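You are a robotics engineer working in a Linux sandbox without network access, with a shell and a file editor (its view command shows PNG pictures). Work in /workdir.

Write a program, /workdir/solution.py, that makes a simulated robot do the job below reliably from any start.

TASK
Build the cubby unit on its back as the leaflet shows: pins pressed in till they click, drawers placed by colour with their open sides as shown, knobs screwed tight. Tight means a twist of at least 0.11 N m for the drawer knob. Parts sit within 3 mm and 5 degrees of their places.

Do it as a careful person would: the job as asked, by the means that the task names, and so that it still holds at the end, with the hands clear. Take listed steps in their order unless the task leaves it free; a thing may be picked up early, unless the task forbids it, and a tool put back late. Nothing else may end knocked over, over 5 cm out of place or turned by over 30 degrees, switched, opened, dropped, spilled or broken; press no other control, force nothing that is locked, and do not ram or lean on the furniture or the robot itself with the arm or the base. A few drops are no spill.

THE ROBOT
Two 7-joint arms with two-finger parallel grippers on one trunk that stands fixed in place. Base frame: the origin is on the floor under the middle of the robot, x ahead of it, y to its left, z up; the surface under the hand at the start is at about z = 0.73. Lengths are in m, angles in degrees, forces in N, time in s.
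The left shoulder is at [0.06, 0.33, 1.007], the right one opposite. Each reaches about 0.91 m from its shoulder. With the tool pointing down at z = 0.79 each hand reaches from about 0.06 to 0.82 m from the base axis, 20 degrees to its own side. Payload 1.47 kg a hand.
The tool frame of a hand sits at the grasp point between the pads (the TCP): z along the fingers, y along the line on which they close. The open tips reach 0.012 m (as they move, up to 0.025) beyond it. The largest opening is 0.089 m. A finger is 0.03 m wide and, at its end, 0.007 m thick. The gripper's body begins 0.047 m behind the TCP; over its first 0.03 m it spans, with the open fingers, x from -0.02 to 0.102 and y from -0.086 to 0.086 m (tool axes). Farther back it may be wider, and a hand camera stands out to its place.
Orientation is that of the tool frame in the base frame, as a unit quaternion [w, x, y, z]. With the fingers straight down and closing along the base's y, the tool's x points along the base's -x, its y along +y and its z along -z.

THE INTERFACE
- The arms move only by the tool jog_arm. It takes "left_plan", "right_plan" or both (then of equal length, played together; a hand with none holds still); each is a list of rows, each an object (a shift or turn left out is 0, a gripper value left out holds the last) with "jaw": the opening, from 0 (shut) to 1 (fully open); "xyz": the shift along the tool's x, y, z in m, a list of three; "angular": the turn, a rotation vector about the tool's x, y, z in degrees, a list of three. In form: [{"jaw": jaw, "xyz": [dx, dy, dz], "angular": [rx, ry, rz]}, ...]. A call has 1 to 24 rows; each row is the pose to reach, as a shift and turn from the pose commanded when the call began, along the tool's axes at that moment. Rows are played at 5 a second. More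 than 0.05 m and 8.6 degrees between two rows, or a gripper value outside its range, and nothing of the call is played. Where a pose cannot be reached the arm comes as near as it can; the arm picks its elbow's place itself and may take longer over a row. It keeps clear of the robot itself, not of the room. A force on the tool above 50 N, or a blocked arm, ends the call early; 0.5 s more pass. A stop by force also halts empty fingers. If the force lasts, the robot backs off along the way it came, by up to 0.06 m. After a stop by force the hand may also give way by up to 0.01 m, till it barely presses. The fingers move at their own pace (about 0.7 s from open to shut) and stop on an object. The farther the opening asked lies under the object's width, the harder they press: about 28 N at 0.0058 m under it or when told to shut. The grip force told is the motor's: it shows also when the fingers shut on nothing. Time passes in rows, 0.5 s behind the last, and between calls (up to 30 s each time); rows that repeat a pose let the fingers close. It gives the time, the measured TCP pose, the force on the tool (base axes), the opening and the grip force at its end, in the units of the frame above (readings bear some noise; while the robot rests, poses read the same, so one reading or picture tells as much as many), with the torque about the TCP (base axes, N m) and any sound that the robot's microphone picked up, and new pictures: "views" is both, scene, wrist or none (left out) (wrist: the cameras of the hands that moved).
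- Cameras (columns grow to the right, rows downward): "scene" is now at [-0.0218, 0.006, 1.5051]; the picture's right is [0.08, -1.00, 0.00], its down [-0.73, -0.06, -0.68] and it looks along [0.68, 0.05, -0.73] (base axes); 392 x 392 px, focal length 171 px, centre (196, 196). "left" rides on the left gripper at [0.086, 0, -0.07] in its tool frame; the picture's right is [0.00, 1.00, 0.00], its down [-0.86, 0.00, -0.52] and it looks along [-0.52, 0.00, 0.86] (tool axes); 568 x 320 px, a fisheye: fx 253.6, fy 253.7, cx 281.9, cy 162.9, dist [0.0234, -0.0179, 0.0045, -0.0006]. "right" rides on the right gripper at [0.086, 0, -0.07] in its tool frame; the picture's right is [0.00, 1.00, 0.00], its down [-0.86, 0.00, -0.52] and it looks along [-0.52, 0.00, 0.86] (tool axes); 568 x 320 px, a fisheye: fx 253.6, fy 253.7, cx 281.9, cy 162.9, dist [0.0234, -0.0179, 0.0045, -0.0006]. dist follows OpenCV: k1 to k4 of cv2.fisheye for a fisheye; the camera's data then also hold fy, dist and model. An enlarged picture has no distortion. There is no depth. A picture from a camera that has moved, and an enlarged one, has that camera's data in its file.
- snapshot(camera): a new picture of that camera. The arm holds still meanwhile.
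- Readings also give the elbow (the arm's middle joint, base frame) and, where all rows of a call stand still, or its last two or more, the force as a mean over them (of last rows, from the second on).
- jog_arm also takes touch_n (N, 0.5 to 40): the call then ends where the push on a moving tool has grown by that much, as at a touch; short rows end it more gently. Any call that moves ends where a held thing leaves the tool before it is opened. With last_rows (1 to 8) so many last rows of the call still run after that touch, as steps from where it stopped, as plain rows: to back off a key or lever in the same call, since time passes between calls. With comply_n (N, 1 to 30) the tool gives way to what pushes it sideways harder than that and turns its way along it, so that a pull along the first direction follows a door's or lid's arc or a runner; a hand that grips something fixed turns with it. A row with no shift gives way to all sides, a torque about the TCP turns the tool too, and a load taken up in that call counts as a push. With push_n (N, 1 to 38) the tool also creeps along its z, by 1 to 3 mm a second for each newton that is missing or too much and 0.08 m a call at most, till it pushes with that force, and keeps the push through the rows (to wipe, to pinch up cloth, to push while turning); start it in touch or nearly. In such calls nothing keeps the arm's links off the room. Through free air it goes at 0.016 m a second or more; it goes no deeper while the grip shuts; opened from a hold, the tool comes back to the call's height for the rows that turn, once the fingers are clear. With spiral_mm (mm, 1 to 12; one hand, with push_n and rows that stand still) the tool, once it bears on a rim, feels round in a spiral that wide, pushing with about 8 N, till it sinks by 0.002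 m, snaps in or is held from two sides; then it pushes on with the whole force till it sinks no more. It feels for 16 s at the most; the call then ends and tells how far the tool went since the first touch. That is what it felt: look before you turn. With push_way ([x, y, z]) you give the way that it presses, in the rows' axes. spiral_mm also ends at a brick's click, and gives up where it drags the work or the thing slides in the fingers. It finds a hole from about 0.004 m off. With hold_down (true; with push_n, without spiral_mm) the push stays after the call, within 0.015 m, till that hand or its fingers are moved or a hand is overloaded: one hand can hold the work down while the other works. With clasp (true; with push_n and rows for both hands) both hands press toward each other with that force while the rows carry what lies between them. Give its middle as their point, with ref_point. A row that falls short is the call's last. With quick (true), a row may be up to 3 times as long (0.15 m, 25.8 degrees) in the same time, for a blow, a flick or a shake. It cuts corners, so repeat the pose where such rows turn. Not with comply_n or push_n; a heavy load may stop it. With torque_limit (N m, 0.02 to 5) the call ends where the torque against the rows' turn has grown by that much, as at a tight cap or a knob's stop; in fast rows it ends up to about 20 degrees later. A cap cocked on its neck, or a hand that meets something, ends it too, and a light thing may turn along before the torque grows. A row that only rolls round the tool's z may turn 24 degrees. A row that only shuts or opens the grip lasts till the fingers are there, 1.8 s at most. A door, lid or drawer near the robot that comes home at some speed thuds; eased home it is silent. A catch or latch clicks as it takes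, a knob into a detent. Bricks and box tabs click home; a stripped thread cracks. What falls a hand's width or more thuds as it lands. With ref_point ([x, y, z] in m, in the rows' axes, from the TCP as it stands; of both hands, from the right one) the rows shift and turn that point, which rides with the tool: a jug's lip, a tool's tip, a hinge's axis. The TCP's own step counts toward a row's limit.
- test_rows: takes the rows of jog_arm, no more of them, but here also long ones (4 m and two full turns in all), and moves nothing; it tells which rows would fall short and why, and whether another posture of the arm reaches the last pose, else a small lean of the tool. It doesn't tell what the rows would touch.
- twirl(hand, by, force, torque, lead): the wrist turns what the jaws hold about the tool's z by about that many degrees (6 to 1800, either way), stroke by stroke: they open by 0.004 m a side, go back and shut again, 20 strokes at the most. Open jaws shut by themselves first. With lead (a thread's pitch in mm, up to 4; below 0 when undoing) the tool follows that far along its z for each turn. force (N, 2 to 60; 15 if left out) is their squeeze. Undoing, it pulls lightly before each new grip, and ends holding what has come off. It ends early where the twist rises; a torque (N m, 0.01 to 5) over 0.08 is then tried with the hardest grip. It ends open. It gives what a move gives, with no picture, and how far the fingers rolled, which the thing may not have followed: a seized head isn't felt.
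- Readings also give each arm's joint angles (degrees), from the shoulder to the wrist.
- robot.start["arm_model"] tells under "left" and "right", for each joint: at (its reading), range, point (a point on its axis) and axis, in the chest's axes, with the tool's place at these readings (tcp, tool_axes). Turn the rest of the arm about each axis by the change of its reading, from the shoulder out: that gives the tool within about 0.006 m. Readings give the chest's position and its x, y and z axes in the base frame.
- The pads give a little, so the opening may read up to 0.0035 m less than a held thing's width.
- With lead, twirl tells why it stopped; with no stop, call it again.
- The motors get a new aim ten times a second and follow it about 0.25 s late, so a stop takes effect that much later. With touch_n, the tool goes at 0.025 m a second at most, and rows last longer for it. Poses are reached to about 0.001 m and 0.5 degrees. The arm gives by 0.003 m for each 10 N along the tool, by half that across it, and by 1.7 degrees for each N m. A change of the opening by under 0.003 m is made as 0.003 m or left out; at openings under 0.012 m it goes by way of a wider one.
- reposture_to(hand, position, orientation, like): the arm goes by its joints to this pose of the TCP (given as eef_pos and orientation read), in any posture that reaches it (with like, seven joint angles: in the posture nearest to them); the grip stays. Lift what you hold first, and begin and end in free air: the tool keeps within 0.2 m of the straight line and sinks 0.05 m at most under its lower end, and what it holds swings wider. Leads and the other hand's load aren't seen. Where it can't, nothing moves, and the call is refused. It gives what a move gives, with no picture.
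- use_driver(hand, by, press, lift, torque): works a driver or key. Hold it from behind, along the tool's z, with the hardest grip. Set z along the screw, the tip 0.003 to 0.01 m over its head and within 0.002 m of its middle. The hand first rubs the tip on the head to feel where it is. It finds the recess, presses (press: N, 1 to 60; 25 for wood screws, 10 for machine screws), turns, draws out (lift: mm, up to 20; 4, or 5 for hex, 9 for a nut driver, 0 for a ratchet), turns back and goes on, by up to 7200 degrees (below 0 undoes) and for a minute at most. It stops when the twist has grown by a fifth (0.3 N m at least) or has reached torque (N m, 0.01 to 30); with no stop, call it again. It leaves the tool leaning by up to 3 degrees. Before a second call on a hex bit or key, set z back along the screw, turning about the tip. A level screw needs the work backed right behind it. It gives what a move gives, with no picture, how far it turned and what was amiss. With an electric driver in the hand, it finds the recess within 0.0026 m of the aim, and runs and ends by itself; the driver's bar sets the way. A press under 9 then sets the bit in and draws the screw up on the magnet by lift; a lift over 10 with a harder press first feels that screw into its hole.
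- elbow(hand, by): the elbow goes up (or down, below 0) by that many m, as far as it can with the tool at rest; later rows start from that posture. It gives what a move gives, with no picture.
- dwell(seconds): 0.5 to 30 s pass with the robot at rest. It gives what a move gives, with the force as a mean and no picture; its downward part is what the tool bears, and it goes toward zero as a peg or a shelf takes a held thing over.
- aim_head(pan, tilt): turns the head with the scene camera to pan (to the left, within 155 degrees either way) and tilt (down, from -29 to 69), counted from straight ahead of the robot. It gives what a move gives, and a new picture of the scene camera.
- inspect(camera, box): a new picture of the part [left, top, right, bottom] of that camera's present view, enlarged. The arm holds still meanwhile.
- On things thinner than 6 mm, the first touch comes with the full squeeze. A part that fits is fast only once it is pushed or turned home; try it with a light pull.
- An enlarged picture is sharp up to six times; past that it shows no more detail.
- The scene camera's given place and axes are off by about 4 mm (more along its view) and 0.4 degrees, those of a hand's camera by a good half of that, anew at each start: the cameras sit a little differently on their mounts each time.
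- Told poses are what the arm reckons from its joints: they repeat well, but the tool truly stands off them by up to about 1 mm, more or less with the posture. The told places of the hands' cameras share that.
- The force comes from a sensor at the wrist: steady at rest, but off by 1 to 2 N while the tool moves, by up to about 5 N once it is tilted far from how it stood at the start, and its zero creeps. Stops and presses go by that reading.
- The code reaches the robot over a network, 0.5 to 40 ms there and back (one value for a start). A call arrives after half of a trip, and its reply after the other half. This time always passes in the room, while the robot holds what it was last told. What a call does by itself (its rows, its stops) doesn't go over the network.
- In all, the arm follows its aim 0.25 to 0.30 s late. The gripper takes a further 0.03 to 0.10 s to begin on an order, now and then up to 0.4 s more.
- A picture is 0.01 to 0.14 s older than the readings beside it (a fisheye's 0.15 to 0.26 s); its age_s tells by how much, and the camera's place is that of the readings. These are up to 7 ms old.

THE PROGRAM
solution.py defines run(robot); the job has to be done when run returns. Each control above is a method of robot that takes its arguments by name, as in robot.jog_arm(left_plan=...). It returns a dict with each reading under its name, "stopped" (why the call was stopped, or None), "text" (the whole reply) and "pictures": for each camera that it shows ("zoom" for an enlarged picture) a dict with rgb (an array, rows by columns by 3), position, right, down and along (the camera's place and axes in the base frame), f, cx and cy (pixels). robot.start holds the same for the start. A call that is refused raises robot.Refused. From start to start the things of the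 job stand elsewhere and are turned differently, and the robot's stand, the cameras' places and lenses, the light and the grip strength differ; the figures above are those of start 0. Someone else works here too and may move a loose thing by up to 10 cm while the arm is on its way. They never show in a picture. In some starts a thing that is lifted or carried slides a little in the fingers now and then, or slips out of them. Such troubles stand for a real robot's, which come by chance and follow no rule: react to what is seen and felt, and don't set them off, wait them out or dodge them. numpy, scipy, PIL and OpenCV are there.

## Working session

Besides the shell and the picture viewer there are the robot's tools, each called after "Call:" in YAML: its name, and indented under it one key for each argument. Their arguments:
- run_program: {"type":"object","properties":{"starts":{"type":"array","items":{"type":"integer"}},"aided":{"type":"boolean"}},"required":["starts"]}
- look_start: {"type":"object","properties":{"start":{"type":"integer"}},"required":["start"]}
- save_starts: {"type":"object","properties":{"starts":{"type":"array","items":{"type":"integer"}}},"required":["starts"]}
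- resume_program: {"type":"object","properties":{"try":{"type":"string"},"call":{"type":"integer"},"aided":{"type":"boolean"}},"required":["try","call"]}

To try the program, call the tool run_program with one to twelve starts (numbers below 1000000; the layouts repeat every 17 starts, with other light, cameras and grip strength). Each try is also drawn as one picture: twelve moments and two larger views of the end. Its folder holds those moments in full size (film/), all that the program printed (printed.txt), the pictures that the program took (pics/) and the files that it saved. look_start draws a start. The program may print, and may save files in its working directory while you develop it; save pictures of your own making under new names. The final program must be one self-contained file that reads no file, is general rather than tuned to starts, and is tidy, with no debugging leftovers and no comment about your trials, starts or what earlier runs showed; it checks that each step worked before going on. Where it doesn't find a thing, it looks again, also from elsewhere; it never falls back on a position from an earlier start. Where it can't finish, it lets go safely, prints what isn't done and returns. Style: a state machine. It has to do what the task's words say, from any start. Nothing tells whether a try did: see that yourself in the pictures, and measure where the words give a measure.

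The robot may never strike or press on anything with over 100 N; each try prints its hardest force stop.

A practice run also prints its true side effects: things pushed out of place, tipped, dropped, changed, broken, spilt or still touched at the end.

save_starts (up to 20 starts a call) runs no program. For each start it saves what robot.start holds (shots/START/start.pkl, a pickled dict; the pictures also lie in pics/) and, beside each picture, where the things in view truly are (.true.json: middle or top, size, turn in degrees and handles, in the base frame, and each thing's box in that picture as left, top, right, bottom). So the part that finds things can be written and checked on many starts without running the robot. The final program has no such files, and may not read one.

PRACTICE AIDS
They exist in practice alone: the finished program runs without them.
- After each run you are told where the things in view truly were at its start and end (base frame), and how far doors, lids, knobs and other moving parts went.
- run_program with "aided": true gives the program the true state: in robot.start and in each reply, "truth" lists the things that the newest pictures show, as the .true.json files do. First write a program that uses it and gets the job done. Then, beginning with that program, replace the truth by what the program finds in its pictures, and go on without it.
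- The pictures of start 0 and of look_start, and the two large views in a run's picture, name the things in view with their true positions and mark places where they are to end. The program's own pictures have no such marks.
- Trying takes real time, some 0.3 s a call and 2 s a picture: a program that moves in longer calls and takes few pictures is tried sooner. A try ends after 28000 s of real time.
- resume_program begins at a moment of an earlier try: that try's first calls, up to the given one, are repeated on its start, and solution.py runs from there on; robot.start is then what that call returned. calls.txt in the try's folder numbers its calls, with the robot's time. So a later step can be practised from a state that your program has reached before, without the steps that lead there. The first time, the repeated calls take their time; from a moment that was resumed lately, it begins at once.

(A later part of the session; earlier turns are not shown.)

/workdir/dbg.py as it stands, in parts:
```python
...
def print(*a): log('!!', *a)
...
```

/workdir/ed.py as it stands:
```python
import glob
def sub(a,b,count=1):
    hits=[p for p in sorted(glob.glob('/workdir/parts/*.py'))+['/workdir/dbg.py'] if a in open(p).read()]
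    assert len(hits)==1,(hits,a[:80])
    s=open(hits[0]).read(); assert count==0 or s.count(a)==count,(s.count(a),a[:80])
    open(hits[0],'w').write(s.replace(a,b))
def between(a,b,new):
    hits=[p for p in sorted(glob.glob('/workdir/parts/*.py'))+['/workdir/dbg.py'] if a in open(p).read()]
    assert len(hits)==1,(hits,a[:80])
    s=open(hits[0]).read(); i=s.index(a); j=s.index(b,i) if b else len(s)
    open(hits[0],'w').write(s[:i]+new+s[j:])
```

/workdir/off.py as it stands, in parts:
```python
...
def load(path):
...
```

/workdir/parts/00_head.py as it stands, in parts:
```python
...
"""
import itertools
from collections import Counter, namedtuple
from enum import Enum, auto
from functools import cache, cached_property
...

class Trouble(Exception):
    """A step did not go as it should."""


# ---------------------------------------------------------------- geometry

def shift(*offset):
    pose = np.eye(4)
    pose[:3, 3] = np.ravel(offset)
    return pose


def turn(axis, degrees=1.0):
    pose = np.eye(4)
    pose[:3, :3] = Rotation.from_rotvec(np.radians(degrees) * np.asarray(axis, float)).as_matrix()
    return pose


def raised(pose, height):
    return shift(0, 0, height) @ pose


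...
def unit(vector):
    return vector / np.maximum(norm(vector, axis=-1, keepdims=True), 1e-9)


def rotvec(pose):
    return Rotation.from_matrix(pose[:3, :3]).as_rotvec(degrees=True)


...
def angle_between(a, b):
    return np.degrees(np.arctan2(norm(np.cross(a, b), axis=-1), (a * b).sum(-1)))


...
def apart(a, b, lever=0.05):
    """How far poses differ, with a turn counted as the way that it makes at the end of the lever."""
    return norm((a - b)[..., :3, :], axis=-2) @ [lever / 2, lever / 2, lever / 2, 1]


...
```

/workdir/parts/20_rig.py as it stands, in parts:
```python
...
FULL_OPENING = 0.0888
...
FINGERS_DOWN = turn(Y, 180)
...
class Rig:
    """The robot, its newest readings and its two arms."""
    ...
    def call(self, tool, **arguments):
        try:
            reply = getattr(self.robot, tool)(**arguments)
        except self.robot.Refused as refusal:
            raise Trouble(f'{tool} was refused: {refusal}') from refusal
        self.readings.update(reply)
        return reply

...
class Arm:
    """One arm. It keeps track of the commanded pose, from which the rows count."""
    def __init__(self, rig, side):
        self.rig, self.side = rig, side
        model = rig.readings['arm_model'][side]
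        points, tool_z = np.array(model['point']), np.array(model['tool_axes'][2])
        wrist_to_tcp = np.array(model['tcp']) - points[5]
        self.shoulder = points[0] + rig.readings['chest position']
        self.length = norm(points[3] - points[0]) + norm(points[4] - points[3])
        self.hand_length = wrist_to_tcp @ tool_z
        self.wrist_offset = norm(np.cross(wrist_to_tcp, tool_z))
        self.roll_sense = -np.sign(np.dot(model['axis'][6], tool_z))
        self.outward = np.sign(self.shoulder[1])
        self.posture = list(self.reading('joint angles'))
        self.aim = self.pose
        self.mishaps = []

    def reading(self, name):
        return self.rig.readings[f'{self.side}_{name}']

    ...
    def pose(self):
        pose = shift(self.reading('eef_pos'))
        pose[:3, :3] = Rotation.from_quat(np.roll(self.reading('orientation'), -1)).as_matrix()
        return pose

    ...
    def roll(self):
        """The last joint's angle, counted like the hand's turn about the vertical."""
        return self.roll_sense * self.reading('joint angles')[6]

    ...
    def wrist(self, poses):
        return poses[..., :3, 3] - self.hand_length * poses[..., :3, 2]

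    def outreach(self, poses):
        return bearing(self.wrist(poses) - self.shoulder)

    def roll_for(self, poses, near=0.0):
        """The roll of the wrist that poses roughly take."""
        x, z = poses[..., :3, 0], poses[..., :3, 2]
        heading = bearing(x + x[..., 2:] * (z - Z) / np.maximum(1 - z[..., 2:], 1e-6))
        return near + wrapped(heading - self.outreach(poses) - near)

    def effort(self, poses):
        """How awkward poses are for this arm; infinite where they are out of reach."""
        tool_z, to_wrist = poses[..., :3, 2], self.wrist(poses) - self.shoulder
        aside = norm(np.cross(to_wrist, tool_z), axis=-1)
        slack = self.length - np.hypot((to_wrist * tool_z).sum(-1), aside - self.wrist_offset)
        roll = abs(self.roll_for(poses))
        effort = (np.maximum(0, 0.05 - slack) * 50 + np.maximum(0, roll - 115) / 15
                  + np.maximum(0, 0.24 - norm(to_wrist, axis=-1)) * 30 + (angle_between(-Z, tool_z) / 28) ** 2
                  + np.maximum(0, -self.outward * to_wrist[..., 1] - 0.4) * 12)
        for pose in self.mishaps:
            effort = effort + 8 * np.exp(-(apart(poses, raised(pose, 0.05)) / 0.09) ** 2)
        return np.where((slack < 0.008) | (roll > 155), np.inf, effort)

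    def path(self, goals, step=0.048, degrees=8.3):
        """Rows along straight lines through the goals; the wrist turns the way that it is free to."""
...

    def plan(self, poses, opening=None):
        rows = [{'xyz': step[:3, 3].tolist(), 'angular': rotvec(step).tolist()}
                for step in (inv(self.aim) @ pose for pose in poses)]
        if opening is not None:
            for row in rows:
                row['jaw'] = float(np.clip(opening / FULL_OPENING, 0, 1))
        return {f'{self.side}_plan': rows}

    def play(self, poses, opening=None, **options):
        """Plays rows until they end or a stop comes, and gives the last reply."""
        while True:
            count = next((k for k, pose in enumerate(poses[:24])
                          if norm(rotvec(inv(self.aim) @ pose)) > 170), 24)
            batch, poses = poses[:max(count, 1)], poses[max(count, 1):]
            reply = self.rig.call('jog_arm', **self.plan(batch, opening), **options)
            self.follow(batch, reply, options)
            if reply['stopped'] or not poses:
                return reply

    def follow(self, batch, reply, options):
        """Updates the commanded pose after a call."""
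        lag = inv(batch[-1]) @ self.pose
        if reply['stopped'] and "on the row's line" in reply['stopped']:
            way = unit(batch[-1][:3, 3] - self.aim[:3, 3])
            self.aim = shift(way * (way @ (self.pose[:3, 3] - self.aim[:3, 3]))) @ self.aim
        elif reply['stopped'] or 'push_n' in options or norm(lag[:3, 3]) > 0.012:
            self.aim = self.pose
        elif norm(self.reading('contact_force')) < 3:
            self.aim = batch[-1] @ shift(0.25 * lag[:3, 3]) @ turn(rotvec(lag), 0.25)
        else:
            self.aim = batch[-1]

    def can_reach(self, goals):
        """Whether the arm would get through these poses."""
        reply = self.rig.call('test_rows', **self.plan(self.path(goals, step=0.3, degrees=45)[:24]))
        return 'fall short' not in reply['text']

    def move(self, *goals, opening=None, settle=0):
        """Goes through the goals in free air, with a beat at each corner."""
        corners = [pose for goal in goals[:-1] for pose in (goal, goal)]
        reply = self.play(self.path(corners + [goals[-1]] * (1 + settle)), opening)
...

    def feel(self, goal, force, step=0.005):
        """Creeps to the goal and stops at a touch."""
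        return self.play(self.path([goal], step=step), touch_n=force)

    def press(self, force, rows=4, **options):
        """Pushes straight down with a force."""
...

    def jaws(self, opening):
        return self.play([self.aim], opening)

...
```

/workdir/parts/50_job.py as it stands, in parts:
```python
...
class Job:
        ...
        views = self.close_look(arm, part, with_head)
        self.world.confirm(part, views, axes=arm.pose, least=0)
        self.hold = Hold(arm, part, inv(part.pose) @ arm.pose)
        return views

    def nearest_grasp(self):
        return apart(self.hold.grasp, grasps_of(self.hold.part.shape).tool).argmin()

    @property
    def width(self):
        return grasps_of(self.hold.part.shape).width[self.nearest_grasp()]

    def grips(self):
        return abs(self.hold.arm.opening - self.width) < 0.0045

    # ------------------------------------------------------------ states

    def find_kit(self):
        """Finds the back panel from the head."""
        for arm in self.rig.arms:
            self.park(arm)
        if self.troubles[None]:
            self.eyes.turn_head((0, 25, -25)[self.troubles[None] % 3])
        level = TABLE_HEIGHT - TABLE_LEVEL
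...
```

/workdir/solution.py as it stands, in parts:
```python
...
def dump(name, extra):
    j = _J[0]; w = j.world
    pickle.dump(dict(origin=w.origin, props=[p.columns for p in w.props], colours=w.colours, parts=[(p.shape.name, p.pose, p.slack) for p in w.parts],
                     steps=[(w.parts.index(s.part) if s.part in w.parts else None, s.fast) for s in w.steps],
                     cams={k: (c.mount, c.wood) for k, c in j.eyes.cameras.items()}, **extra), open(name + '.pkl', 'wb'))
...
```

View /workdir/tmp/a.png

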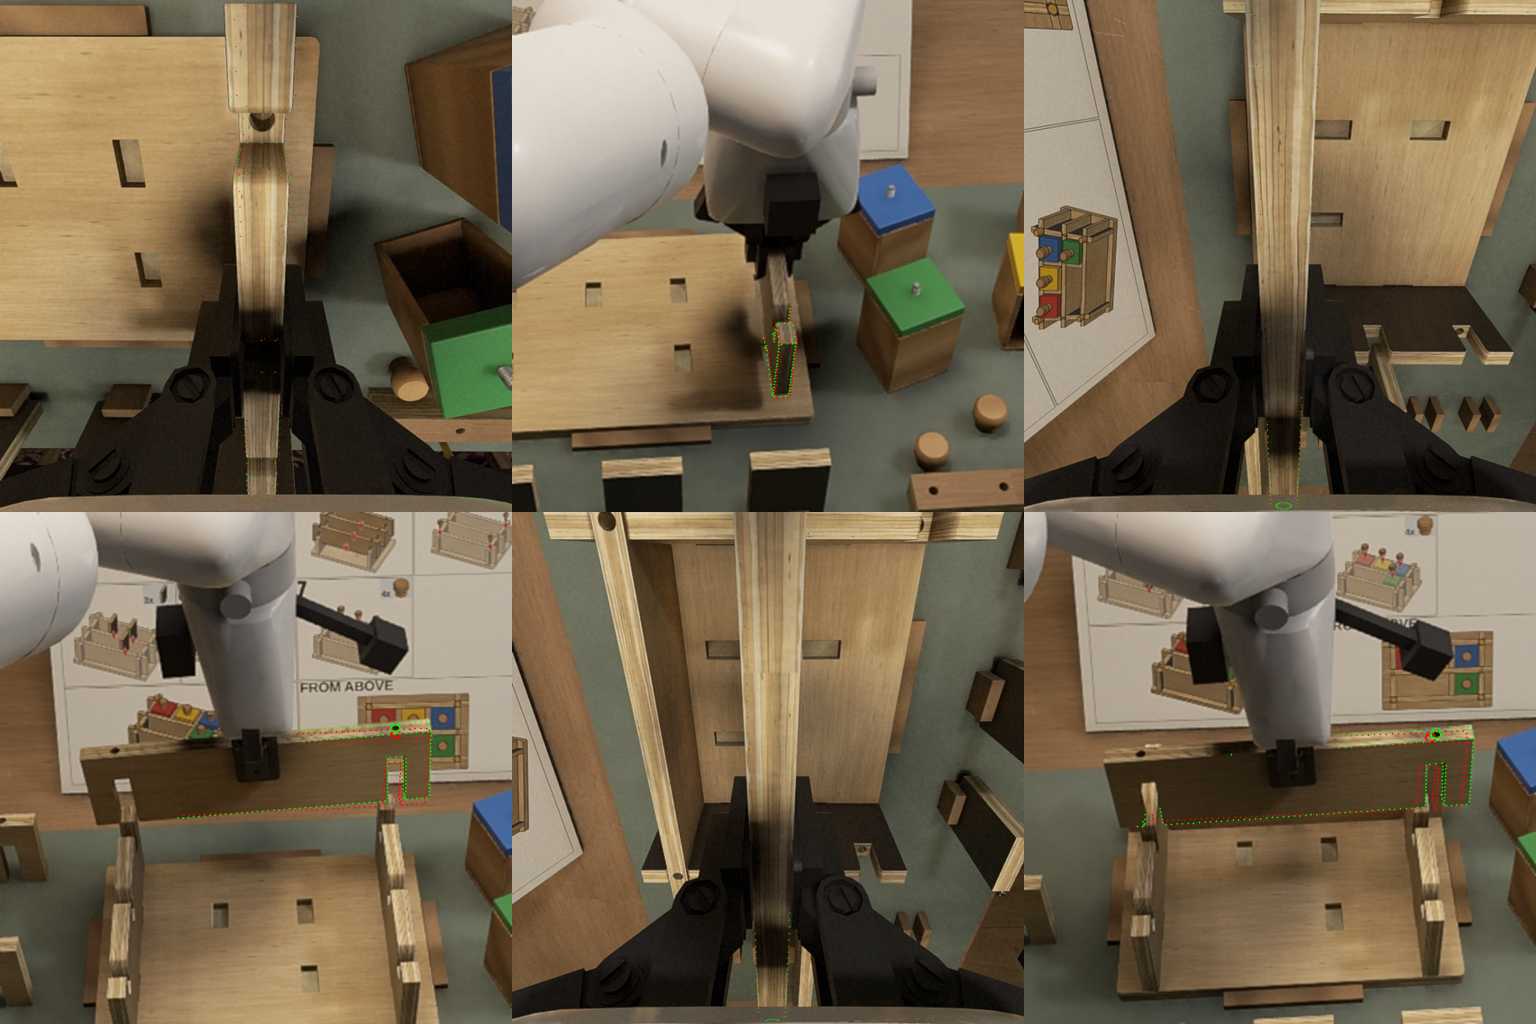

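```bash
cd /workdir; grep -rhoE "; the commanded[^]]{0,260}" runs/00*/printed.txt runs/01*/printed.txt runs/01*/log.txt 2>/dev/null | cut -c1-260 | sed 's/[0-9.]\+/N/g' | sort | uniq -c | sort -rn | head -8; python3 -c "
import pickle
d=pickle.load(open('shots/0/start.pkl','rb'))
print(d.keys()); print(d['text'][:1500])"; cat ex.py | head -60
```

```text
     13 ; the commanded pose now lies on the row's line, as far along as th [
     12 ; the commanded pose now lies on the row's line, as far along as the tool got
     10 ; the commanded pose now lies on the row's line, as far along as t [
      8 ; the commanded pose is now the measured one [
      4 ; the commanded pose is now the measured one
      3 ; the commanded pose is now the measured one N asured one
      1 ; the commanded pose now lies on the row's line, as far along as the tool got"
      1 ; the commanded pose is now the measured one'
dict_keys(['stopped', 'text', 't', 'left_eef_pos', 'left_orientation', 'left_contact_force', 'left_moment', 'left_grip_width', 'left_grasp_force', 'left_joint angles', 'left_elbow', 'right_eef_pos', 'right_orientation', 'right_contact_force', 'right_moment', 'right_grip_width', 'right_grasp_force', 'right_joint angles', 'right_elbow', 'chest position', 'chest axes', 'head pan, tilt', 'pictures', 'arm_model'])
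t: 0.0
left_eef_pos: [0.4445, 0.13, 1.0198]
left_orientation: [0.0, -0.001, 1.0, 0.0]
left_contact_force: [0.0, 0.0, 0.0]
left_moment: [0.0, 0.0, 0.0]
left_grip_width: 0.0888
left_grasp_force: 0.0
left_joint angles: [49.7, -9.2, -20.7, 117.5, -3.4, 71.1, -149.6]
left_elbow: [0.0749, 0.3409, 1.3039]
right_eef_pos: [0.4395, -0.2583, 1.0089]
right_orientation: [0.0, 0.0, 1.0, 0.0]
right_contact_force: [0.0, 0.0, 0.0]
right_moment: [0.0, 0.0, 0.0]
right_grip_width: 0.0888
right_grasp_force: 0.1
right_joint angles: [87.4, -43.1, -58.8, 125.4, -36.2, 82.3, -137.3]
right_elbow: [0.097, -0.5119, 1.2401]
chest position: [-0.0, 0.0002, 1.007]
chest axes: [[1.0, 0.0004, 0.0], [-0.0004, 1.0, 0.0], [0.0, 0.0, 1.0]]
head pan, tilt: [4.3, 47.2]
import pickle
_log=open('log.txt','w')
def log(*a): _log.write(' '.join(map(str,a))+'\n'); _log.flush()
def view_pose(target,azimuth,slant,distance):
    tool=turn(Z,azimuth+180)@turn(Y,19-slant)@FINGERS_DOWN
    eye=np.array(target)+distance*(turn(Z,azimuth)@turn(Y,slant))[:3,2]
    return shift(eye-tool[:3,:3]@CAMERA)@tool
def run(robot):
    rig=Rig(robot); L,R=rig.arms
    T=robot.start['truth']
    kit=np.array([t for t in T if t['name']=='side panel'][0]['centre'])+[0.15,-0.27,-0.027]
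    log('kit',kit)
    def snap(arm,name,box=(142,0,422,280)):
        o=rig.call('inspect',camera=arm.side,box=list(box))
        pickle.dump((o['pictures']['zoom'],o.get('truth'),dict(side=arm.side,pose=arm.pose,opening=arm.opening,kit=kit)),open(name+'.pkl','wb'))
    def scene(name,t=(0,0,0.04),h=33):
        p=robot.start['pictures']['scene']; d=kit+t-np.array(p['position'])
        u=p['cx']+p['f']*(d@p['right'])/(d@p['along']); v=p['cy']+p['f']*(d@p['down'])/(d@p['along'])
        o=rig.call('inspect',camera='scene',box=[int(u-h),int(v-h),int(u+h),int(v+h)])
        pickle.dump((o['pictures']['zoom'],o.get('truth'),dict(side='scene',pose=L.pose,opening=L.opening,kit=kit)),open(name+'.pkl','wb'))
    def look(arm,name,t,roll,slant,d):
        t=kit+t
        az=bearing(t-arm.shoulder)+roll
        for s in [slant,slant+10,slant+20,slant-10,slant-20]:
            p=view_pose(t,az,s,d)
            if arm.effort(p)<4: break
        arm.move(p,settle=2); snap(arm,name); log(name,s,arm.reading('joint angles'),rig.readings['t'])
    def park(arm):
        arm.move(shift(0.33,0.42*arm.outward,1.05)@turn(Z,90*arm.outward)@FINGERS_DOWN)
    park(L)
    look(R,'rc0',[0,0,0],125,25,0.27)
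    look(R,'rc1',[0,0,0],30,5,0.27)
    look(R,'rc2',[0,0,0],-70,20,0.27)
    look(R,'rs0',[-0.13,-0.29,0],-80,20,0.32)
    look(R,'rs1',[0.09,-0.29,0],-110,25,0.32)
    look(R,'rs2',[0.09,-0.31,0],110,25,0.32)
    look(R,'rs3',[-0.13,-0.31,0],80,20,0.32)
    park(R)
    scene('sc0'); scene('sc1',(0,-0.28,0),50); scene('sc2',(0,0.28,0),50); scene('sc3',(0.27,0,0.08),50)
    look(L,'ls0',[-0.03,0.29,0],-110,20,0.36)
    look(L,'ls1',[0.22,0.0,0.05],-140,35,0.36)
    look(L,'lc0',[0,0,0],-125,25,0.27)
    look(L,'lc1',[0,0,0],-30,5,0.27)
    look(L,'lc2',[0,0,0],70,20,0.27)
    look(L,'ls2',[-0.14,0.02,0],0,15,0.32)
    for name,goals in [('ok',[shift(kit+[0,0,0.2])@FINGERS_DOWN]),('far',[shift(kit+[0.5,-0.3,0.2])@FINGERS_DOWN]),('spin',[shift(kit+[0,0,0.2])@turn(Z,a)@FINGERS_DOWN for a in (-30,-120,0,120,200,270)])]:
        r=L.can_reach(goals); log(name,r,rig.readings['text'],[k for k in rig.readings])
    jobs=[([-0.15,0.27,0.066],[0,-0.1],180,0.008),([-0.09,0.27,0.066],[0,0.1],180,0.008),([-0.03,0.3,0.058],[-0.064,0],90,0.07)]
    for k,(src,dst,yaw,depth) in enumerate(jobs):
      try:
        G=shift(0,0,-0.005)
        lean=turn(Y,15) if k==0 else np.eye(4)
        pick=shift(kit+src)@turn(Z,90)@G@lean@FINGERS_DOWN
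        put=shift(kit+[*dst,0.07])@turn(Z,yaw)@G@lean@FINGERS_DOWN
        L.move(raised(pick,0.1),opening=0.03,settle=1); snap(L,f'hover{k}',(162,10,402,250))
        L.move(pick); L.jaws(0)
        L.move(raised(pick,0.105),raised(put,0.095),raised(put,depth+0.005),settle=1); snap(L,f'held{k}',(162,0,402,240)); scene(f'sheld{k}')
        o=L.feel(raised(put,-0.003),12); log(' down',((L.pose-put)[:3,3]*1e3).round(1),o['stopped'] and o['stopped'][:60])
        snap(L,f'down{k}',(162,0,402,240)); scene(f'sdown{k}')
        L.jaws(0.025); L.move(raised(L.aim,0.1),settle=1); snap(L,f'done{k}'); scene(f'sdone{k}')
```

```bash
cd /workdir; cat > ex2.py <<'E'
import pickle
np.set_printoptions(suppress=True, linewidth=220, precision=2, legacy='1.25')
_log=open('log.txt','w'); REC=[]
def log(*a): _log.write(' '.join(map(str,a))+'\n'); _log.flush()
def follow(self,batch,reply,options):
    REC.append((self.side,self.aim,batch,self.pose,list(self.reading('joint angles')),reply['stopped']))
    if reply['stopped']: log('STOP',reply['stopped']); self.aim=self.pose
    else: self.aim=batch[-1]
Arm.follow=follow
def run(robot):
    rig=Rig(robot); rng=np.random.default_rng(1)
    def err(a,tag):
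        log(tag,'t%.0f'%rig.readings['t'],((a.pose-a.aim)[:3,3]*1e3),rotvec(a.pose@inv(a.aim)),a.reading('joint angles'),'roll %.0f'%a.roll_for(a.aim))
    for a in rig.arms:
        home=shift(0.3,0.5*a.outward,1.08)@turn(Z,180+35*a.outward)@FINGERS_DOWN
        a.play(a.path([home])); err(a,'home')
    for a in rig.arms:
        s=a.outward; home=a.aim
        q=np.roll(Rotation.from_matrix(home[:3,:3]).as_quat(),1)
        try:
            r=rig.call('reposture_to',hand=a.side,position=home[:3,3].tolist(),orientation=q.tolist(),like=[-35,0,0,120,0,60,0]); log(r['text'][:600])
        except Trouble as t: log(t)
        a.aim=a.pose; err(a,'repost')
        for k,(x,y) in enumerate([(.68,.3),(.6,0),(.3,.3),(.5,-.1),(.72,.35),(.44,0),(.28,0),(.6,.1),(.65,.45),(.55,-.1)]):
            g=shift(x,y*s,0.99); g=g@turn(Z,a.outreach(g@FINGERS_DOWN)+rng.uniform(-110,110)+180)@FINGERS_DOWN
            a.play(a.path([g,g])); err(a,'go %s %s'%(x,y))
            if k%2:
                a.play([a.aim]); err(a,'   rest')
                a.play(a.path([raised(g,-.01)]*2)); err(a,'   down10')
                a.feel(raised(g,-.06),12,0.005); err(a,'   feel50')
                a.feel(raised(g,-.07),12,0.002); err(a,'   feel10')
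                a.play(a.path([shift(0.001,0,0)@a.aim]*2)); err(a,'   x+1')
                a.play(a.path([shift(0,0.001,0)@a.aim]*2)); err(a,'   y+1')
            if k%3==2: a.play(a.path([home])); err(a,'home')
        a.play(a.path([home])); err(a,'home')
    pickle.dump((REC,robot.start['arm_model']),open('rec.pkl','wb'))
E
cat parts/00_head.py parts/10_shapes.py parts/20_rig.py ex2.py > solution.py
```

```text
(no output)
```

Call:
run_program:
  starts: [4]

```text
start 4: the program ran to its end; ended at 194 s after 96 calls; force stops 0; side effects: none; picture: runs/016_start4/film.png
truly, at the start (base frame, m): side panel middle [0.39, 0.27, 0.781], turned 0.0 degrees; side panel middle [0.45, 0.27, 0.781], turned 0.0 degrees; shelf board middle [0.51, 0.3, 0.777], turned -90.0 degrees; shelf board middle [0.57, 0.3, 0.777], turned -90.0 degrees; shelf board middle [0.63, 0.3, 0.777], turned -90.0 degrees; divider middle [0.38, 0.095, 0.781], turned 0.0 degrees; divider middle [0.38, 0.0, 0.781], turned 0.0 degrees; divider middle [0.38, -0.095, 0.781], turned 0.0 degrees; small red drawer middle [0.612, -0.342, 0.786], turned -13.0 degrees; small yellow drawer middle [0.53, -0.305, 0.786], turned -95.0 degrees; small blue drawer middle [0.601, -0.199, 0.786], turned 20.0 degrees; small green drawer middle [0.506, -0.2, 0.786], turned 110.0 degrees; drawer knob middle [0.417, -0.203, 0.753], turned 107.0 degrees; locking pin middle [0.305, -0.226, 0.754], turned -83.0 degrees; drawer knob middle [0.445, -0.251, 0.753], turned -90.0 degrees; locking pin middle [0.339, -0.248, 0.766], turned 178.0 degrees
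truly, at the end (base frame, m): side panel middle [0.39, 0.27, 0.781], turned 0.0 degrees; side panel middle [0.45, 0.27, 0.781], turned 0.0 degrees; shelf board middle [0.51, 0.3, 0.777], turned -90.0 degrees; shelf board middle [0.57, 0.3, 0.777], turned -90.0 degrees; shelf board middle [0.63, 0.3, 0.777], turned -90.0 degrees; divider middle [0.38, 0.095, 0.781], turned 0.0 degrees; divider middle [0.38, 0.0, 0.781], turned 0.0 degrees; divider middle [0.38, -0.095, 0.781], turned 0.0 degrees; small red drawer middle [0.612, -0.342, 0.786], turned -13.0 degrees; small yellow drawer middle [0.53, -0.305, 0.786], turned -95.0 degrees; small blue drawer middle [0.601, -0.199, 0.786], turned 20.0 degrees; small green drawer middle [0.506, -0.2, 0.786], turned 110.0 degrees; drawer knob middle [0.417, -0.203, 0.753], turned 107.0 degrees; locking pin middle [0.305, -0.226, 0.754], turned -83.0 degrees; drawer knob middle [0.445, -0.251, 0.753], turned -90.0 degrees; locking pin middle [0.339, -0.248, 0.766], turned 178.0 degrees
```

```bash
cd /workdir; cut -c1-150 runs/016_start4/log.txt | head -80
```

```text
home t7 [0.2 0.2 0.3] [ 0.14 -0.07  0.02] [-32.2, -36.1, -2.1, 130.3, -1.4, 85.6, 1.2] roll -0
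home t14 [-0.2 -0.7 -0.2] [ 0.33 -0.1  -0.17] [1.2, -40.8, -24.7, 129.5, -15.5, 88.7, 17.7] roll 0
t: 14.6
left_eef_pos: [0.3002, 0.5, 1.0802]
left_orientation: [-0.002, 0.954, 0.299, 0.001]
left_contact_force: [0.0, 0.0, 0.1]
left_moment: [0.0, 0.0, 0.0]
left_grip_width: 0.0888
left_grasp_force: 0.0
left_joint angles: [-36.1, -36.0, 0.7, 130.3, 0.2, 85.6, -0.7]
left_elbow: [-0.045, 0.253, 1.2749]
right_eef_pos: [0.2999, -0.5003, 1.0797]
right_orientation: [-0.002, 0.954, -0.301, 0.0]
right_contact_force: [0.2, 0.1, 0.1]
right_moment: [-0.01, 0.05, -0.01]
right_grip_width: 0.0888
right_grasp_force: 0.1
right_joint angles: [1.3, -40.8, -24.6, 129.6, -15.6, 88.7, 17.6]
right_elbow: [-0.0952, 
repost t15 [0. 0. 0.] [-0.  0. -0.] [-36.1, -36.0, 0.7, 130.3, 0.2, 85.6, -0.7] roll -0
go 0.68 0.3 t18 [0.3 0.9 0.7] [-0.34  0.    0.17] [-11.3, 31.8, 20.5, 71.4, -10.5, 78.6, 8.4] roll 3
go 0.6 0 t20 [1.7 0.2 1.1] [0.03 0.16 0.31] [21.1, 35.0, 16.3, 65.6, -9.3, 80.7, 103.9] roll 99
   rest t21 [1.7 0.5 1.4] [ 0.   -0.    0.31] [21.1, 34.9, 16.2, 65.7, -9.3, 80.6, 103.9] roll 99
   down10 t22 [1.7 0.3 1.8] [ 0.   -0.    0.31] [21.0, 34.8, 16.1, 67.4, -9.3, 79.0, 104.0] roll 99
   feel50 t24 [1.4 0.1 1.7] [0.03 0.16 0.31] [20.6, 35.4, 15.6, 74.7, -9.5, 71.2, 104.4] roll 99
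   feel10 t26 [1.2 0.2 1.7] [ 0.   -0.    0.31] [20.6, 35.6, 15.5, 75.9, -9.5, 69.7, 104.5] roll 99
   x+1 t27 [1.3 0.2 1.5] [ 0.   -0.    0.31] [20.6, 35.8, 15.4, 75.6, -9.5, 69.8, 104.4] roll 99
   y+1 t28 [1.3 0.2 1.8] [ 0.   -0.    0.31] [20.5, 35.7, 15.4, 75.8, -9.5, 69.7, 104.3] roll 99
go 0.3 0.3 t33 [ 0.1 -0.4  0.7] [-0.4  -0.1   0.19] [10.9, -48.8, -3.0, 151.9, -2.0, 76.8, -75.9] roll -78
home t37 [-0.1  0.8 -0.1] [-0.29 -0.21  0.38] [-32.1, -35.8, -2.5, 130.1, -1.1, 85.8, 1.4] roll -0
go 0.5 -0.1 t40 [1.5 0.4 2.3] [-0.1  -0.05  0.31] [11.1, 38.6, 51.7, 72.2, -29.5, 82.5, 114.7] roll 99
   rest t41 [1.6 0.3 2.6] [-0.1  -0.05  0.25] [11.1, 38.6, 51.7, 72.1, -29.5, 82.5, 114.6] roll 99
   down10 t42 [2.  0.5 2.3] [-0.1  -0.05  0.25] [10.7, 38.7, 51.4, 73.7, -29.6, 81.0, 114.8] roll 99
   feel50 t45 [1.6 0.1 2.1] [-0.1  -0.05  0.25] [8.8, 40.9, 51.8, 80.0, -32.2, 74.4, 116.9] roll 99
   feel10 t47 [1.4 0.2 2.3] [-0.1  -0.05  0.25] [8.8, 41.3, 51.4, 81.0, -32.5, 73.0, 117.1] roll 99
   x+1 t48 [1.4 0.  2.1] [-0.1  -0.05  0.25] [8.9, 41.4, 51.3, 80.8, -32.6, 73.1, 117.0] roll 99
   y+1 t48 [ 1.4 -0.1  2.3] [-0.1  -0.05  0.25] [8.7, 41.2, 51.3, 81.0, -32.5, 73.0, 117.0] roll 99
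go 0.72 0.35 t52 [-0.3  1.4 -0.2] [-0.29 -0.14  0.25] [-27.1, 53.6, 59.4, 50.4, -43.7, 93.4, -24.9] roll -41
go 0.44 0 t55 [1.5 0.1 1.7] [-0.26  0.01  0.2 ] [-31.1, 30.5, 86.7, 104.6, -31.3, 75.5, 6.0] roll -17
   rest t55 [1.8 0.3 1.8] [-0.36  0.07  0.2 ] [-31.1, 30.5, 86.7, 104.6, -31.3, 75.5, 6.0] roll -17
   down10 t56 [1.3 0.7 1.5] [-0.26  0.01  0.2 ] [-31.1, 30.7, 86.1, 105.9, -31.8, 74.1, 6.3] roll -17
   feel50 t59 [ 1.2 -0.7  2.1] [-0.26  0.01  0.2 ] [-28.6, 33.4, 81.5, 110.7, -35.8, 68.0, 8.7] roll -17
   feel10 t61 [ 1.1 -0.7  1.8] [-0.26  0.01  0.35] [-28.0, 33.8, 80.4, 111.6, -36.5, 66.6, 9.2] roll -17
   x+1 t62 [ 1.  -0.5  1.9] [-0.36  0.07  0.35] [-27.8, 33.9, 80.2, 111.5, -36.5, 66.6, 9.1] roll -17
   y+1 t63 [ 1.1 -0.6  1.7] [-0.31 -0.09  0.2 ] [-28.1, 33.8, 80.4, 111.6, -36.5, 66.6, 9.0] roll -17
home t66 [-0.8  0.   0.4] [-0.33 -0.1   0.28] [-133.3, 65.4, 138.5, 126.0, -39.0, 107.7, 47.8] roll -0
go 0.28 0 t69 [ 1.  -0.9  1.8] [-0.37  0.18 -0.04] [-92.1, 17.0, 151.1, 128.1, -8.4, 67.0, 79.2] roll 72
go 0.6 0.1 t71 [0.6 0.9 0.7] [-0.13  0.3   0.23] [-123.1, -29.3, 134.3, 82.6, 21.2, 77.1, -32.7] roll -20
   rest t72 [0.3 0.9 0.8] [-0.17  0.19  0.23] [-123.1, -29.2, 134.3, 82.7, 21.2, 77.1, -32.7] roll -20
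   down10 t73 [0.8 0.8 0.9] [-0.06  0.15  0.23] [-122.7, -29.6, 134.2, 83.9, 21.6, 75.7, -33.0] roll -20
   feel50 t76 [0.8 0.6 1.3] [-0.13  0.3   0.23] [-121.6, -31.9, 134.1, 89.6, 24.2, 69.0, -34.8] roll -20
   feel10 t78 [0.8 0.3 1. ] [-0.06  0.15  0.23] [-121.5, -32.6, 134.2, 90.5, 24.8, 67.7, -35.2] roll -20
   x+1 t78 [1.  0.3 1.5] [-0.06  0.15  0.23] [-121.6, -32.7, 134.3, 90.2, 24.9, 67.8, -35.2] roll -20
   y+1 t80 [1.2 0.4 1.6] [-0.17  0.19  0.23] [-121.6, -32.7, 134.2, 90.3, 24.9, 67.8, -35.3] roll -20
go 0.65 0.45 t82 [-0.5  0.9 -0.4] [-0.34 -0.07  0.19] [-152.4, -38.5, 120.8, 77.3, 33.0, 82.1, -7.6] roll 11
home t85 [ 0.  -0.5 -0.6] [-0.14  0.07  0.17] [-82.5, -44.4, 30.5, 129.1, 20.8, 91.2, -24.2] roll -0
go 0.55 -0.1 t92 [1.5 1.1 2.5] [-0.22 -0.07  0.01] [-114.5, -47.8, 130.1, 55.3, 34.7, 89.3, -118.6] roll -104
   rest t93 [1.4 0.3 1.6] [-0.22 -0.07  0.12] [-114.5, -47.9, 130.1, 55.2, 34.8, 89.3, -118.5] roll -104
   down10 t94 [1.5 0.2 1.8] [-0.22 -0.07  0.12] [-113.6, -47.9, 129.9, 57.3, 34.9, 87.6, -119.0] roll -104
   feel50 t97 [1.5 0.2 1.5] [-0.22 -0.07  0.12] [-110.5, -49.0, 129.6, 65.5, 36.3, 80.3, -121.0] roll -104
   feel10 t99 [ 1.9 -0.1  1.9] [-0.22 -0.07  0.12] [-110.2, -49.5, 129.7, 66.6, 36.7, 79.0, -121.3] roll -104
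   x+1 t100 [ 1.5 -0.1  2.2] [-0.22 -0.07  0.12] [-110.4, -49.6, 129.8, 66.3, 36.8, 79.2, -121.3] roll -104
   y+1 t100 [ 1.7 -0.2  2. ] [-0.22 -0.07  0.12] [-110.3, -49.5, 129.7, 66.6, 36.7, 79.0, -121.4] roll -104
home t106 [-0.1  0.5  0.6] [-0.29 -0.21  0.28] [-82.3, -44.1, 30.0, 128.9, 20.7, 91.2, -24.0] roll -0
t: 107.9
left_eef_pos: [0.2997, 0.4998, 1.0796]
left_orientation: [0.002, 0.953, 0.302, 0.0]
left_contact_force: [0.3, 0.0, -0.1]
left_moment: [-0.02, 0.03, 0.01]
left_grip_width: 0.0888
left_grasp_force: 0.0
left_joint angles: [-82.2, -44.3, 30.1, 129.2, 20.7, 91.0, -24.0]
left_elbow: [0.063, 0.156, 1.2488]
right_eef_pos: [0.3, -0.4993, 1.0796]
right_orientation: [0.0, 0.954, -0.301, 0.001]
right_contact_force: [-0.1, 0.2, 0.0]
right_moment: [-0.05, -0.01, -0.02]
right_grip_width: 0.0888
right_grasp_force: 0.1
right_joint angles: [-36.4, -36.0, 0.8, 130.3, 0.5, 85.6, -0.8]
```

```bash
cd /workdir; grep -n -B7 -A3 "!! FASTEN" runs/015_start*/log.txt | grep -vE "test_rows|reposture|joints" | cut -d/ -f2- | cut -c1-210 | head -40; echo; grep -n -B9 -A1 "!! " runs/015_start5/log.txt | grep -vE "test_rows|reposture|joints"| cut -c1-200 | head -50
```

```text
015_start7/log.txt-117- 350.5   confirm shelf board [69] True 0.28>0.43 d [-0.8  0.1  0. ] rot 0.0 [64.5 -0.3 69.6] y90 t0.4 ERR[ 0.2  0.5 -0.5] ty90.0 tt0
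015_start7/log.txt-118- 353.5    #255 jog_arm {'touch_n': 7} stopped in row 7 (right hand): touch [] tcp [ 68.3  93.9 132. ] w16.0
015_start7/log.txt-119- 356.4    #257 jog_arm {'touch_n': 7} stopped in row 6 (right hand): touch [] tcp [ 69.7  94.1 131.9] w16.0
015_start7/log.txt-120- 359.4    #259 jog_arm {'touch_n': 7} stopped in row 6 (right hand): touch [] tcp [ 69.3  95.1 131.9] w16.0
015_start7/log.txt-122- 365.8 FASTEN #263
015_start7/log.txt-123- 371.4    #266 jog_arm {'touch_n': 28}  ['heard: snap'] tcp [ 65.7 100.1 106.4] w0.0
015_start7/log.txt:124: 372.1 !! FASTEN: the right hand did not get there: None
015_start7/log.txt-125- 372.1 RECOVER #267
015_start7/log.txt-126- 374.2 SURVEY #269
015_start7/log.txt-127- 394.0   update [71, 72, 73, 74] [ 64.7 100.5  20. ] y0 t0.0 cpu 1 missing {}
--
015_start9/log.txt-142- 413.3    #327 jog_arm {'touch_n': 7} stopped in row 6 (right hand): touch [] tcp [ -64.9 -101.7  131.2] w16.1
015_start9/log.txt-143- 416.2    #329 jog_arm {'touch_n': 7} stopped in row 6 (right hand): touch [] tcp [ -62.9 -101.7  129.1] w15.7
015_start9/log.txt-144- 419.5    #331 jog_arm {'touch_n': 7} stopped in row 8 (right hand): touch [] tcp [ -61.3 -100.9  127.8] w15.7
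015_start9/log.txt-145- 422.9    #333 jog_arm {'touch_n': 7} stopped in row 9 (right hand): touch [] tcp [-61.3 -98.5 125.7] w15.7
015_start9/log.txt-147- 429.3 FASTEN #337
015_start9/log.txt-148- 434.2    #340 jog_arm {'touch_n': 28} stopped in row 17 (right hand): touch [] tcp [-61.6 -97.9 109.7] w0.0
015_start9/log.txt:149: 436.1 !! FASTEN: the locking pin did not go home
015_start9/log.txt-150- 436.1 RECOVER #342
015_start9/log.txt-151- 436.1 SURVEY #342
015_start9/log.txt-152- 450.4   update [83, 84, 85, 86] [-61.8 -98.5  20. ] y-0 t0.0 cpu 1 missing {}

75- 228.2 FIT #183
78- 235.0   confirm shelf board [51, 52] True 0.41>0.41 d [0. 0. 0.] rot 0.0 [ -0.4   1.  157.7] y90 t0.2 ERR[ 0.1  3.7 -0.2] ty90.0 tt3
79- 238.8    #192 jog_arm {'touch_n': 12} stopped in row 10 (left hand): touch [] tcp [  0.6  -1.4 110.6] w11.8
80- 248.2    #193 jog_arm {'push_n': 10, 'spiral_mm': 4} stopped in row 4 (left hand): it sank and bears again, or is held from two sides [] tcp [-4.7  3.8 88.2] w11.8
81- 249.4    #194 jog_arm {'touch_n': 12} stopped in row 3 (left hand): touch [] tcp [-4.4  3.5 88.2] w11.8
82- 266.6    #195 jog_arm {'push_n': 10, 'spiral_mm': 4}  [] tcp [-2.   3.3 83.5] w13.3
83- 267.8    #196 jog_arm {'touch_n': 12} stopped in row 3 (left hand): touch [] tcp [-1.6  3.9 82.2] w12.6
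84: 267.8 !! FIT: the shelf board does not go in
85- 267.8 RECOVER #196
86- 271.2   confirm shelf board [53] True 0.43>0.43 d [0. 0. 0.] rot 0.0 [ -2.4   6.7 155.5] y93 t1.0 ERR[-0.4  2.9 -2.4] ty93.0 tt3
87- 271.2   leg FIT [ 0.  0. 70.] y90 t0.0 0.0
88- 271.2 FIT #198
89- 273.2   confirm shelf board [54, 55] True 0.35>0.48 d [-0.5 -2.3  3. ] rot 1.9 [ -0.8   0.2 161.7] y92 t2.1 ERR[-0.2 -0.5  0.8] ty91.0 tt2
91- 281.5   confirm shelf board [56, 57] True 0.48>0.54 d [-0.1  0.4  0.6] rot 0.3 [-0.1  0.4 70.6] y91 t0.3 ERR[-0.7 -0.9  0.7] ty91.0 tt0
92- 281.5 STEP 4 shelf board left [ 30.7 299.9  58. ] y90 t0.0 lean 0 roll -92 g [ 0.   0.  -4.1] w12 FIT 0.0 cpu 0.0
93- 281.5 PICK #208
94: 284.0 !! PICK: the left hand did not get there: None
95- 284.0 RECOVER #210
96- 286.2 SURVEY #212
97- 298.4   update [58, 59, 60, 61] [ 24.7 301.6  20. ] y-0 t0.0 cpu 2 missing {}
98- 298.4     + shelf board 0.61 [ 30.8 299.7  58. ] y-90 t0.0 ERR[ 0.  -0.6  0.1] ty-90.0 tt0
99- 298.4 STEP 4 shelf board left [ 30.8 299.7  58. ] y-90 t0.0 lean 0 roll 88 g [ 0.   0.  -4.1] w12 FIT 0.0 cpu 0.0
100- 298.4 PICK #224
101- 302.5   confirm shelf board [62] True 0.63>0.66 d [-0.1 -0.6  0. ] rot 0.0 [ 30.7 299.1  58. ] y-90 t0.0 ERR[-0.1 -1.3  0.1] ty-90.0 tt0
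102- 310.0    #233 jog_arm {} stopped in row 3 (left hand): the held thing left the tool [] tcp [ 30.6 299.2 140.9] w0.0
103: 310.0 !! PICK: the left hand did not get there: stopped in row 3 (left hand): the held thing left the tool; the commanded pose is now the measured one
104- 310.0 RECOVER #233
--
115- 338.3 FIT #258
118- 344.9   confirm shelf board [69, 70] True 0.43>0.43 d [0. 0. 0.] rot 0.0 [-62.6   0.7 158.9] y90 t0.3 ERR[-0.1  4.4  4. ] ty90.0 tt4
119- 348.5    #267 jog_arm {'touch_n': 12} stopped in row 9 (left hand): touch [] tcp [-63.3  -1.  115.4] w11.8
120- 364.7    #268 jog_arm {'push_n': 10, 'spiral_mm': 4} stopped in row 4 (left hand): it sank and bears again, or is held from two sides [] tcp [-66.6   4.3  92.4] w11.8
121- 365.8    #269 jog_arm {'touch_n': 12} stopped in row 3 (left hand): touch [] tcp [-66.5   4.4  92.3] w11.8
122- 383.0    #270 jog_arm {'push_n': 10, 'spiral_mm': 4}  [] tcp [-68.4   4.7  89.8] w11.8
123- 384.1    #271 jog_arm {'touch_n': 12} stopped in row 3 (left hand): touch [] tcp [-68.6   4.8  88.7] w11.8
124: 384.1 !! FIT: the shelf board does not go in
125- 384.1 RECOVER #271
126- 384.1 FINISH #271
127- 385.1    #272 jog_arm {'touch_n': 4} stopped in row 2 (left hand): touch [] tcp [-68.5   4.9  88.6] w11.8
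128: 392.5 !! Not done: shelf board, locking pin, locking pin, locking pin, locking pin, divider, divider, divider, green drawer, blue drawer, yellow drawer, red drawer, knob, knob, knob, knob.
```

```bash
cd /workdir; grep -h "+ .* drawer" runs/015_start*/log.txt runs/014_start*/log.txt | awk '{print $3,$5,$(NF-6),$(NF-5),$(NF-4),$(NF-3),$(NF-2),$(NF-1),$NF}' | sed -E 's/.* (y-?[0-9]+) t.*(ty[-0-9.]+) (tt.*)/\1 \2 \3/' | tr '\n' ';'; python3 -c "
import pickle,cv2
p,*_=pickle.load(open('runs/015_start4/v033.pkl','rb')); print(cv2.imdecode(p['rgb'],1).shape,p['f'])"
```

```text
y-95 ty-95.0 tt0;y-109 ty-109.0 tt0;y-100 ty-100.0 tt0;y-72 ty-72.0 tt0;y-93 ty177.0 tt0;y-98 ty83.0 tt0;y15 ty16.0 tt0;red 0.56 t0.0 ERR[ 0. -0.8 0.5] ty18.0 tt0;y-96 ty-95.0 tt0;y110 ty110.0 tt0;y18 ty20.0 tt0;red 0.55 t0.0 ERR[ 0.1 -0.9 0.5] ty-13.0 tt0;yellow 0.67 t0.0 ERR[ 0.3 -0.2 0.6] ty-107.0 tt0;green 0.50 t0.0 ERR[ 0.2 -0.4 0.5] ty147.0 tt0;blue 0.62 t0.0 ERR[ 0.2 -0.3 0.5] ty-72.0 tt0;red 0.61 t0.0 ERR[ 0.6 -0. 0.5] ty99.0 tt0;y-95 ty-95.0 tt0;y-83 ty-82.0 tt0;blue 0.65 t0.0 ERR[ 0.7 -0. 0.4] ty82.0 tt0;y19 ty20.0 tt0;green 0.59 t0.0 ERR[ 0.7 -0.6 0.5] ty-82.0 tt0;yellow 0.59 t0.0 ERR[ 1.3 -0.7 0.5] ty-66.0 tt0;y-100 ty-100.0 tt0;y150 ty149.0 tt0;y-95 ty-95.0 tt0;y-109 ty-109.0 tt0;y-100 ty-100.0 tt0;y-72 ty-72.0 tt0;y-96 ty-95.0 tt0;y82 ty83.0 tt0;y171 ty171.0 tt0;y-153 ty-153.0 tt0;y-95 ty-95.0 tt0;y-172 ty-172.0 tt0;y-21 ty-21.0 tt0;y94 ty94.0 tt0;y-96 ty-95.0 tt0;y110 ty110.0 tt0;blue 0.56 t0.0 ERR[ 0.2 -0.5 0.5] ty20.0 tt0;y-13 ty-13.0 tt0;yellow 0.48 t0.0 ERR[ 0. -0.4 0.5] ty-94.0 tt0;y21 ty110.0 tt0;red 0.33 0.33 [ 66.2 -89.7 11.4] y111 t158.0;y23 ty22.0 tt0;y111 ty110.0 tt0;green 0.34 0.34 [ 120.1 -240.8 3.3] y-158 t156.2;y20 ty110.0 tt0;y35 ty35.0 tt0;y65 ty65.0 tt0;y-100 ty-100.0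 tt0;y148 ty132.0 tt90;y-82 ty-82.0 tt0;y-67 ty-66.0 tt0;blue 0.59 t0.0 ERR[ 1.2 -0.3 0.4] ty-100.0 tt0;y149 ty149.0 tt0;(568, 568, 3) 378.8
```

```bash
cd /workdir; cp -r parts parts_015; cat > e1.py <<'E'
from ed import *
sub('''class Trouble(Exception):
    """A step did not go as it should."""
''','''class Trouble(Exception):
    """A step did not go as it should."""


class OutOfReach(Trouble):
    """An arm cannot go the way that was planned for it."""
''')
sub('''        self.posture = list(self.reading('joint angles'))
''','')
sub('''    @property
    def solids(self):
        """The room that the arm takes''','''    @property
    def wound_up(self):
        """Whether the shoulder has drifted far from the posture with the elbow on top."""
        return abs(self.reading('joint angles')[2]) > 55

    @property
    def solids(self):
        """The room that the arm takes''')
between('''        effort = (np.maximum(0, 0.05 - slack)''','''        return np.where((slack < 0.008)''','''        effort = (np.maximum(0, 0.05 - slack) * 50 + np.maximum(0, roll - 115) / 15
                  + np.maximum(0, 0.24 - norm(to_wrist, axis=-1)) * 30 + (angle_between(-Z, tool_z) / 28) ** 2
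                  + np.maximum(0, -self.outward * to_wrist[..., 1] - 0.4) * 12
                  + np.maximum(0, 0.3 - norm(self.wrist(poses)[..., :2], axis=-1)) * 60)
        for pose in self.mishaps:
            effort = effort + 8 * np.exp(-(apart(poses, pose, lever=0.15) / 0.11) ** 2)
''')
between('''    def plan(self, poses, opening=None):''','''    def feel(self''','''    def plan(self, poses, opening=None):
        """The rows for these poses, as far as they stay within three quarters of a turn."""
        rows, last = [], np.zeros(3)
        for step in inv(self.aim) @ np.array(poses):
            last = min((rotvec(step) - whole * unit(rotvec(step)) for whole in (0, 360)),
                       key=lambda angles: norm(angles - last))
            if norm(last) > 270:
                break
            rows.append({'xyz': step[:3, 3].tolist(), 'angular': last.tolist()})
            if opening is not None:
                rows[-1]['jaw'] = float(np.clip(opening / FULL_OPENING, 0, 1))
        return {f'{self.side}_plan': rows}

    def play(self, poses, opening=None, **options):
        """Plays rows until they end or a stop comes, and gives the last reply."""
        while True:
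            batch, poses = poses[:20], poses[20:]
            reply = self.rig.call('jog_arm', **self.plan(batch, opening), **options)
            if "on the row's line" in (reply['stopped'] or ''):
                way = unit(batch[-1][:3, 3] - self.aim[:3, 3])
                self.aim = shift(way * (way @ (self.pose[:3, 3] - self.aim[:3, 3]))) @ self.aim
            else:
                self.aim = self.pose if reply['stopped'] else batch[-1]
            if reply['stopped'] or not poses:
                return reply

    def shortfall(self, goals):
        """The first pose on the way through these goals that the arm would not get to, if any."""
        poses = self.path(goals, step=0.3, degrees=45)[:17]
        found = re.search(r'fall short: row (\\d+)', self.rig.call('test_rows', **self.plan(poses))['text'])
        return poses[int(found[1]) - 1] if found else None

    def move(self, *goals, opening=None, settle=0):
        """Goes through the goals in free air, with a beat at each corner, and learns how far its aim is off."""
        way = [pose for goal in goals[:-1] for pose in (goal, goal)] + [goals[-1]] * (1 + settle)
        for _ in range(2):
            distance = apart(self.aim, goals[-1])
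            reply = self.play(self.path(way), opening)
            lag, way = inv(goals[-1]) @ self.pose, [goals[-1]] * 2
            if reply['stopped']:
                break
            share = min(0.35 + 3 * distance + 150 * norm(lag[:3, 3]), 0.9)
            self.aim = goals[-1] @ shift(share * lag[:3, 3]) @ turn(rotvec(lag), 0.5 * share)
            if norm(lag[:3, 3]) < 0.004:
                return
        raise Trouble(f'the {self.side} hand did not get there: {reply["stopped"] or "it fell short"}')

    def reposture(self, goal):
        """Goes to a pose high up, with the elbow on top."""
        quaternion = np.roll(Rotation.from_matrix(goal[:3, :3]).as_quat(), 1)
        like = np.array([-self.outward * self.outreach(goal), 0, 0, 110, 0, 70, self.roll_sense * self.roll_for(goal)])
        self.rig.call('reposture_to', hand=self.side, position=goal[:3, 3].tolist(), orientation=quaternion.tolist(),
                      like=like.tolist())
        self.aim = self.pose

''')
between('''    def feel(self''','''    def jaws(self''','''    def feel(self, goal, force, step=0.005):
        """Creeps to the goal and stops at a touch."""
        return self.play(self.path([goal], step=step), touch_n=force)

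''')
sub('import itertools\n','import itertools\nimport re\n')
E
python3 e1.py; grep -h "row 1\b\|fall short: row 1[,: ]" runs/01*/log.txt | head -3 | cut -c1-250; grep -ho "fall short: [^(]*" runs/01*/log.txt | sed 's/[0-9]\+/N/g' | sort | uniq -c
```

```text
far False left hand would fall short: row 1, 2, 3 (row 1: the arm is stretched; short by 0.065 m and 13.0 degrees; no clear posture reaches the last pose from here) ['stopped', 'text', 't', 'left_eef_pos', 'left_orientation', 'left_contact_force', 'l
far False left hand would fall short: row 1, 2, 3 (row 1: the arm is stretched; short by 0.064 m and 13.0 degrees; no clear posture reaches the last pose from here) ['stopped', 'text', 't', 'left_eef_pos', 'left_orientation', 'left_contact_force', 'l
far False left hand would fall short: row 1, 2, 3 (row 1: the arm is stretched; short by 0.007 m and 1.0 degrees; no clear posture reaches the last pose from here) ['stopped', 'text', 't', 'left_eef_pos', 'left_orientation', 'left_contact_force', 'le
      4 fall short: row N 
     55 fall short: row N, N 
     27 fall short: row N, N, N 
      4 fall short: row N, N, N, N, N 
      3 fall short: row N, N, N, N, N, N 
```

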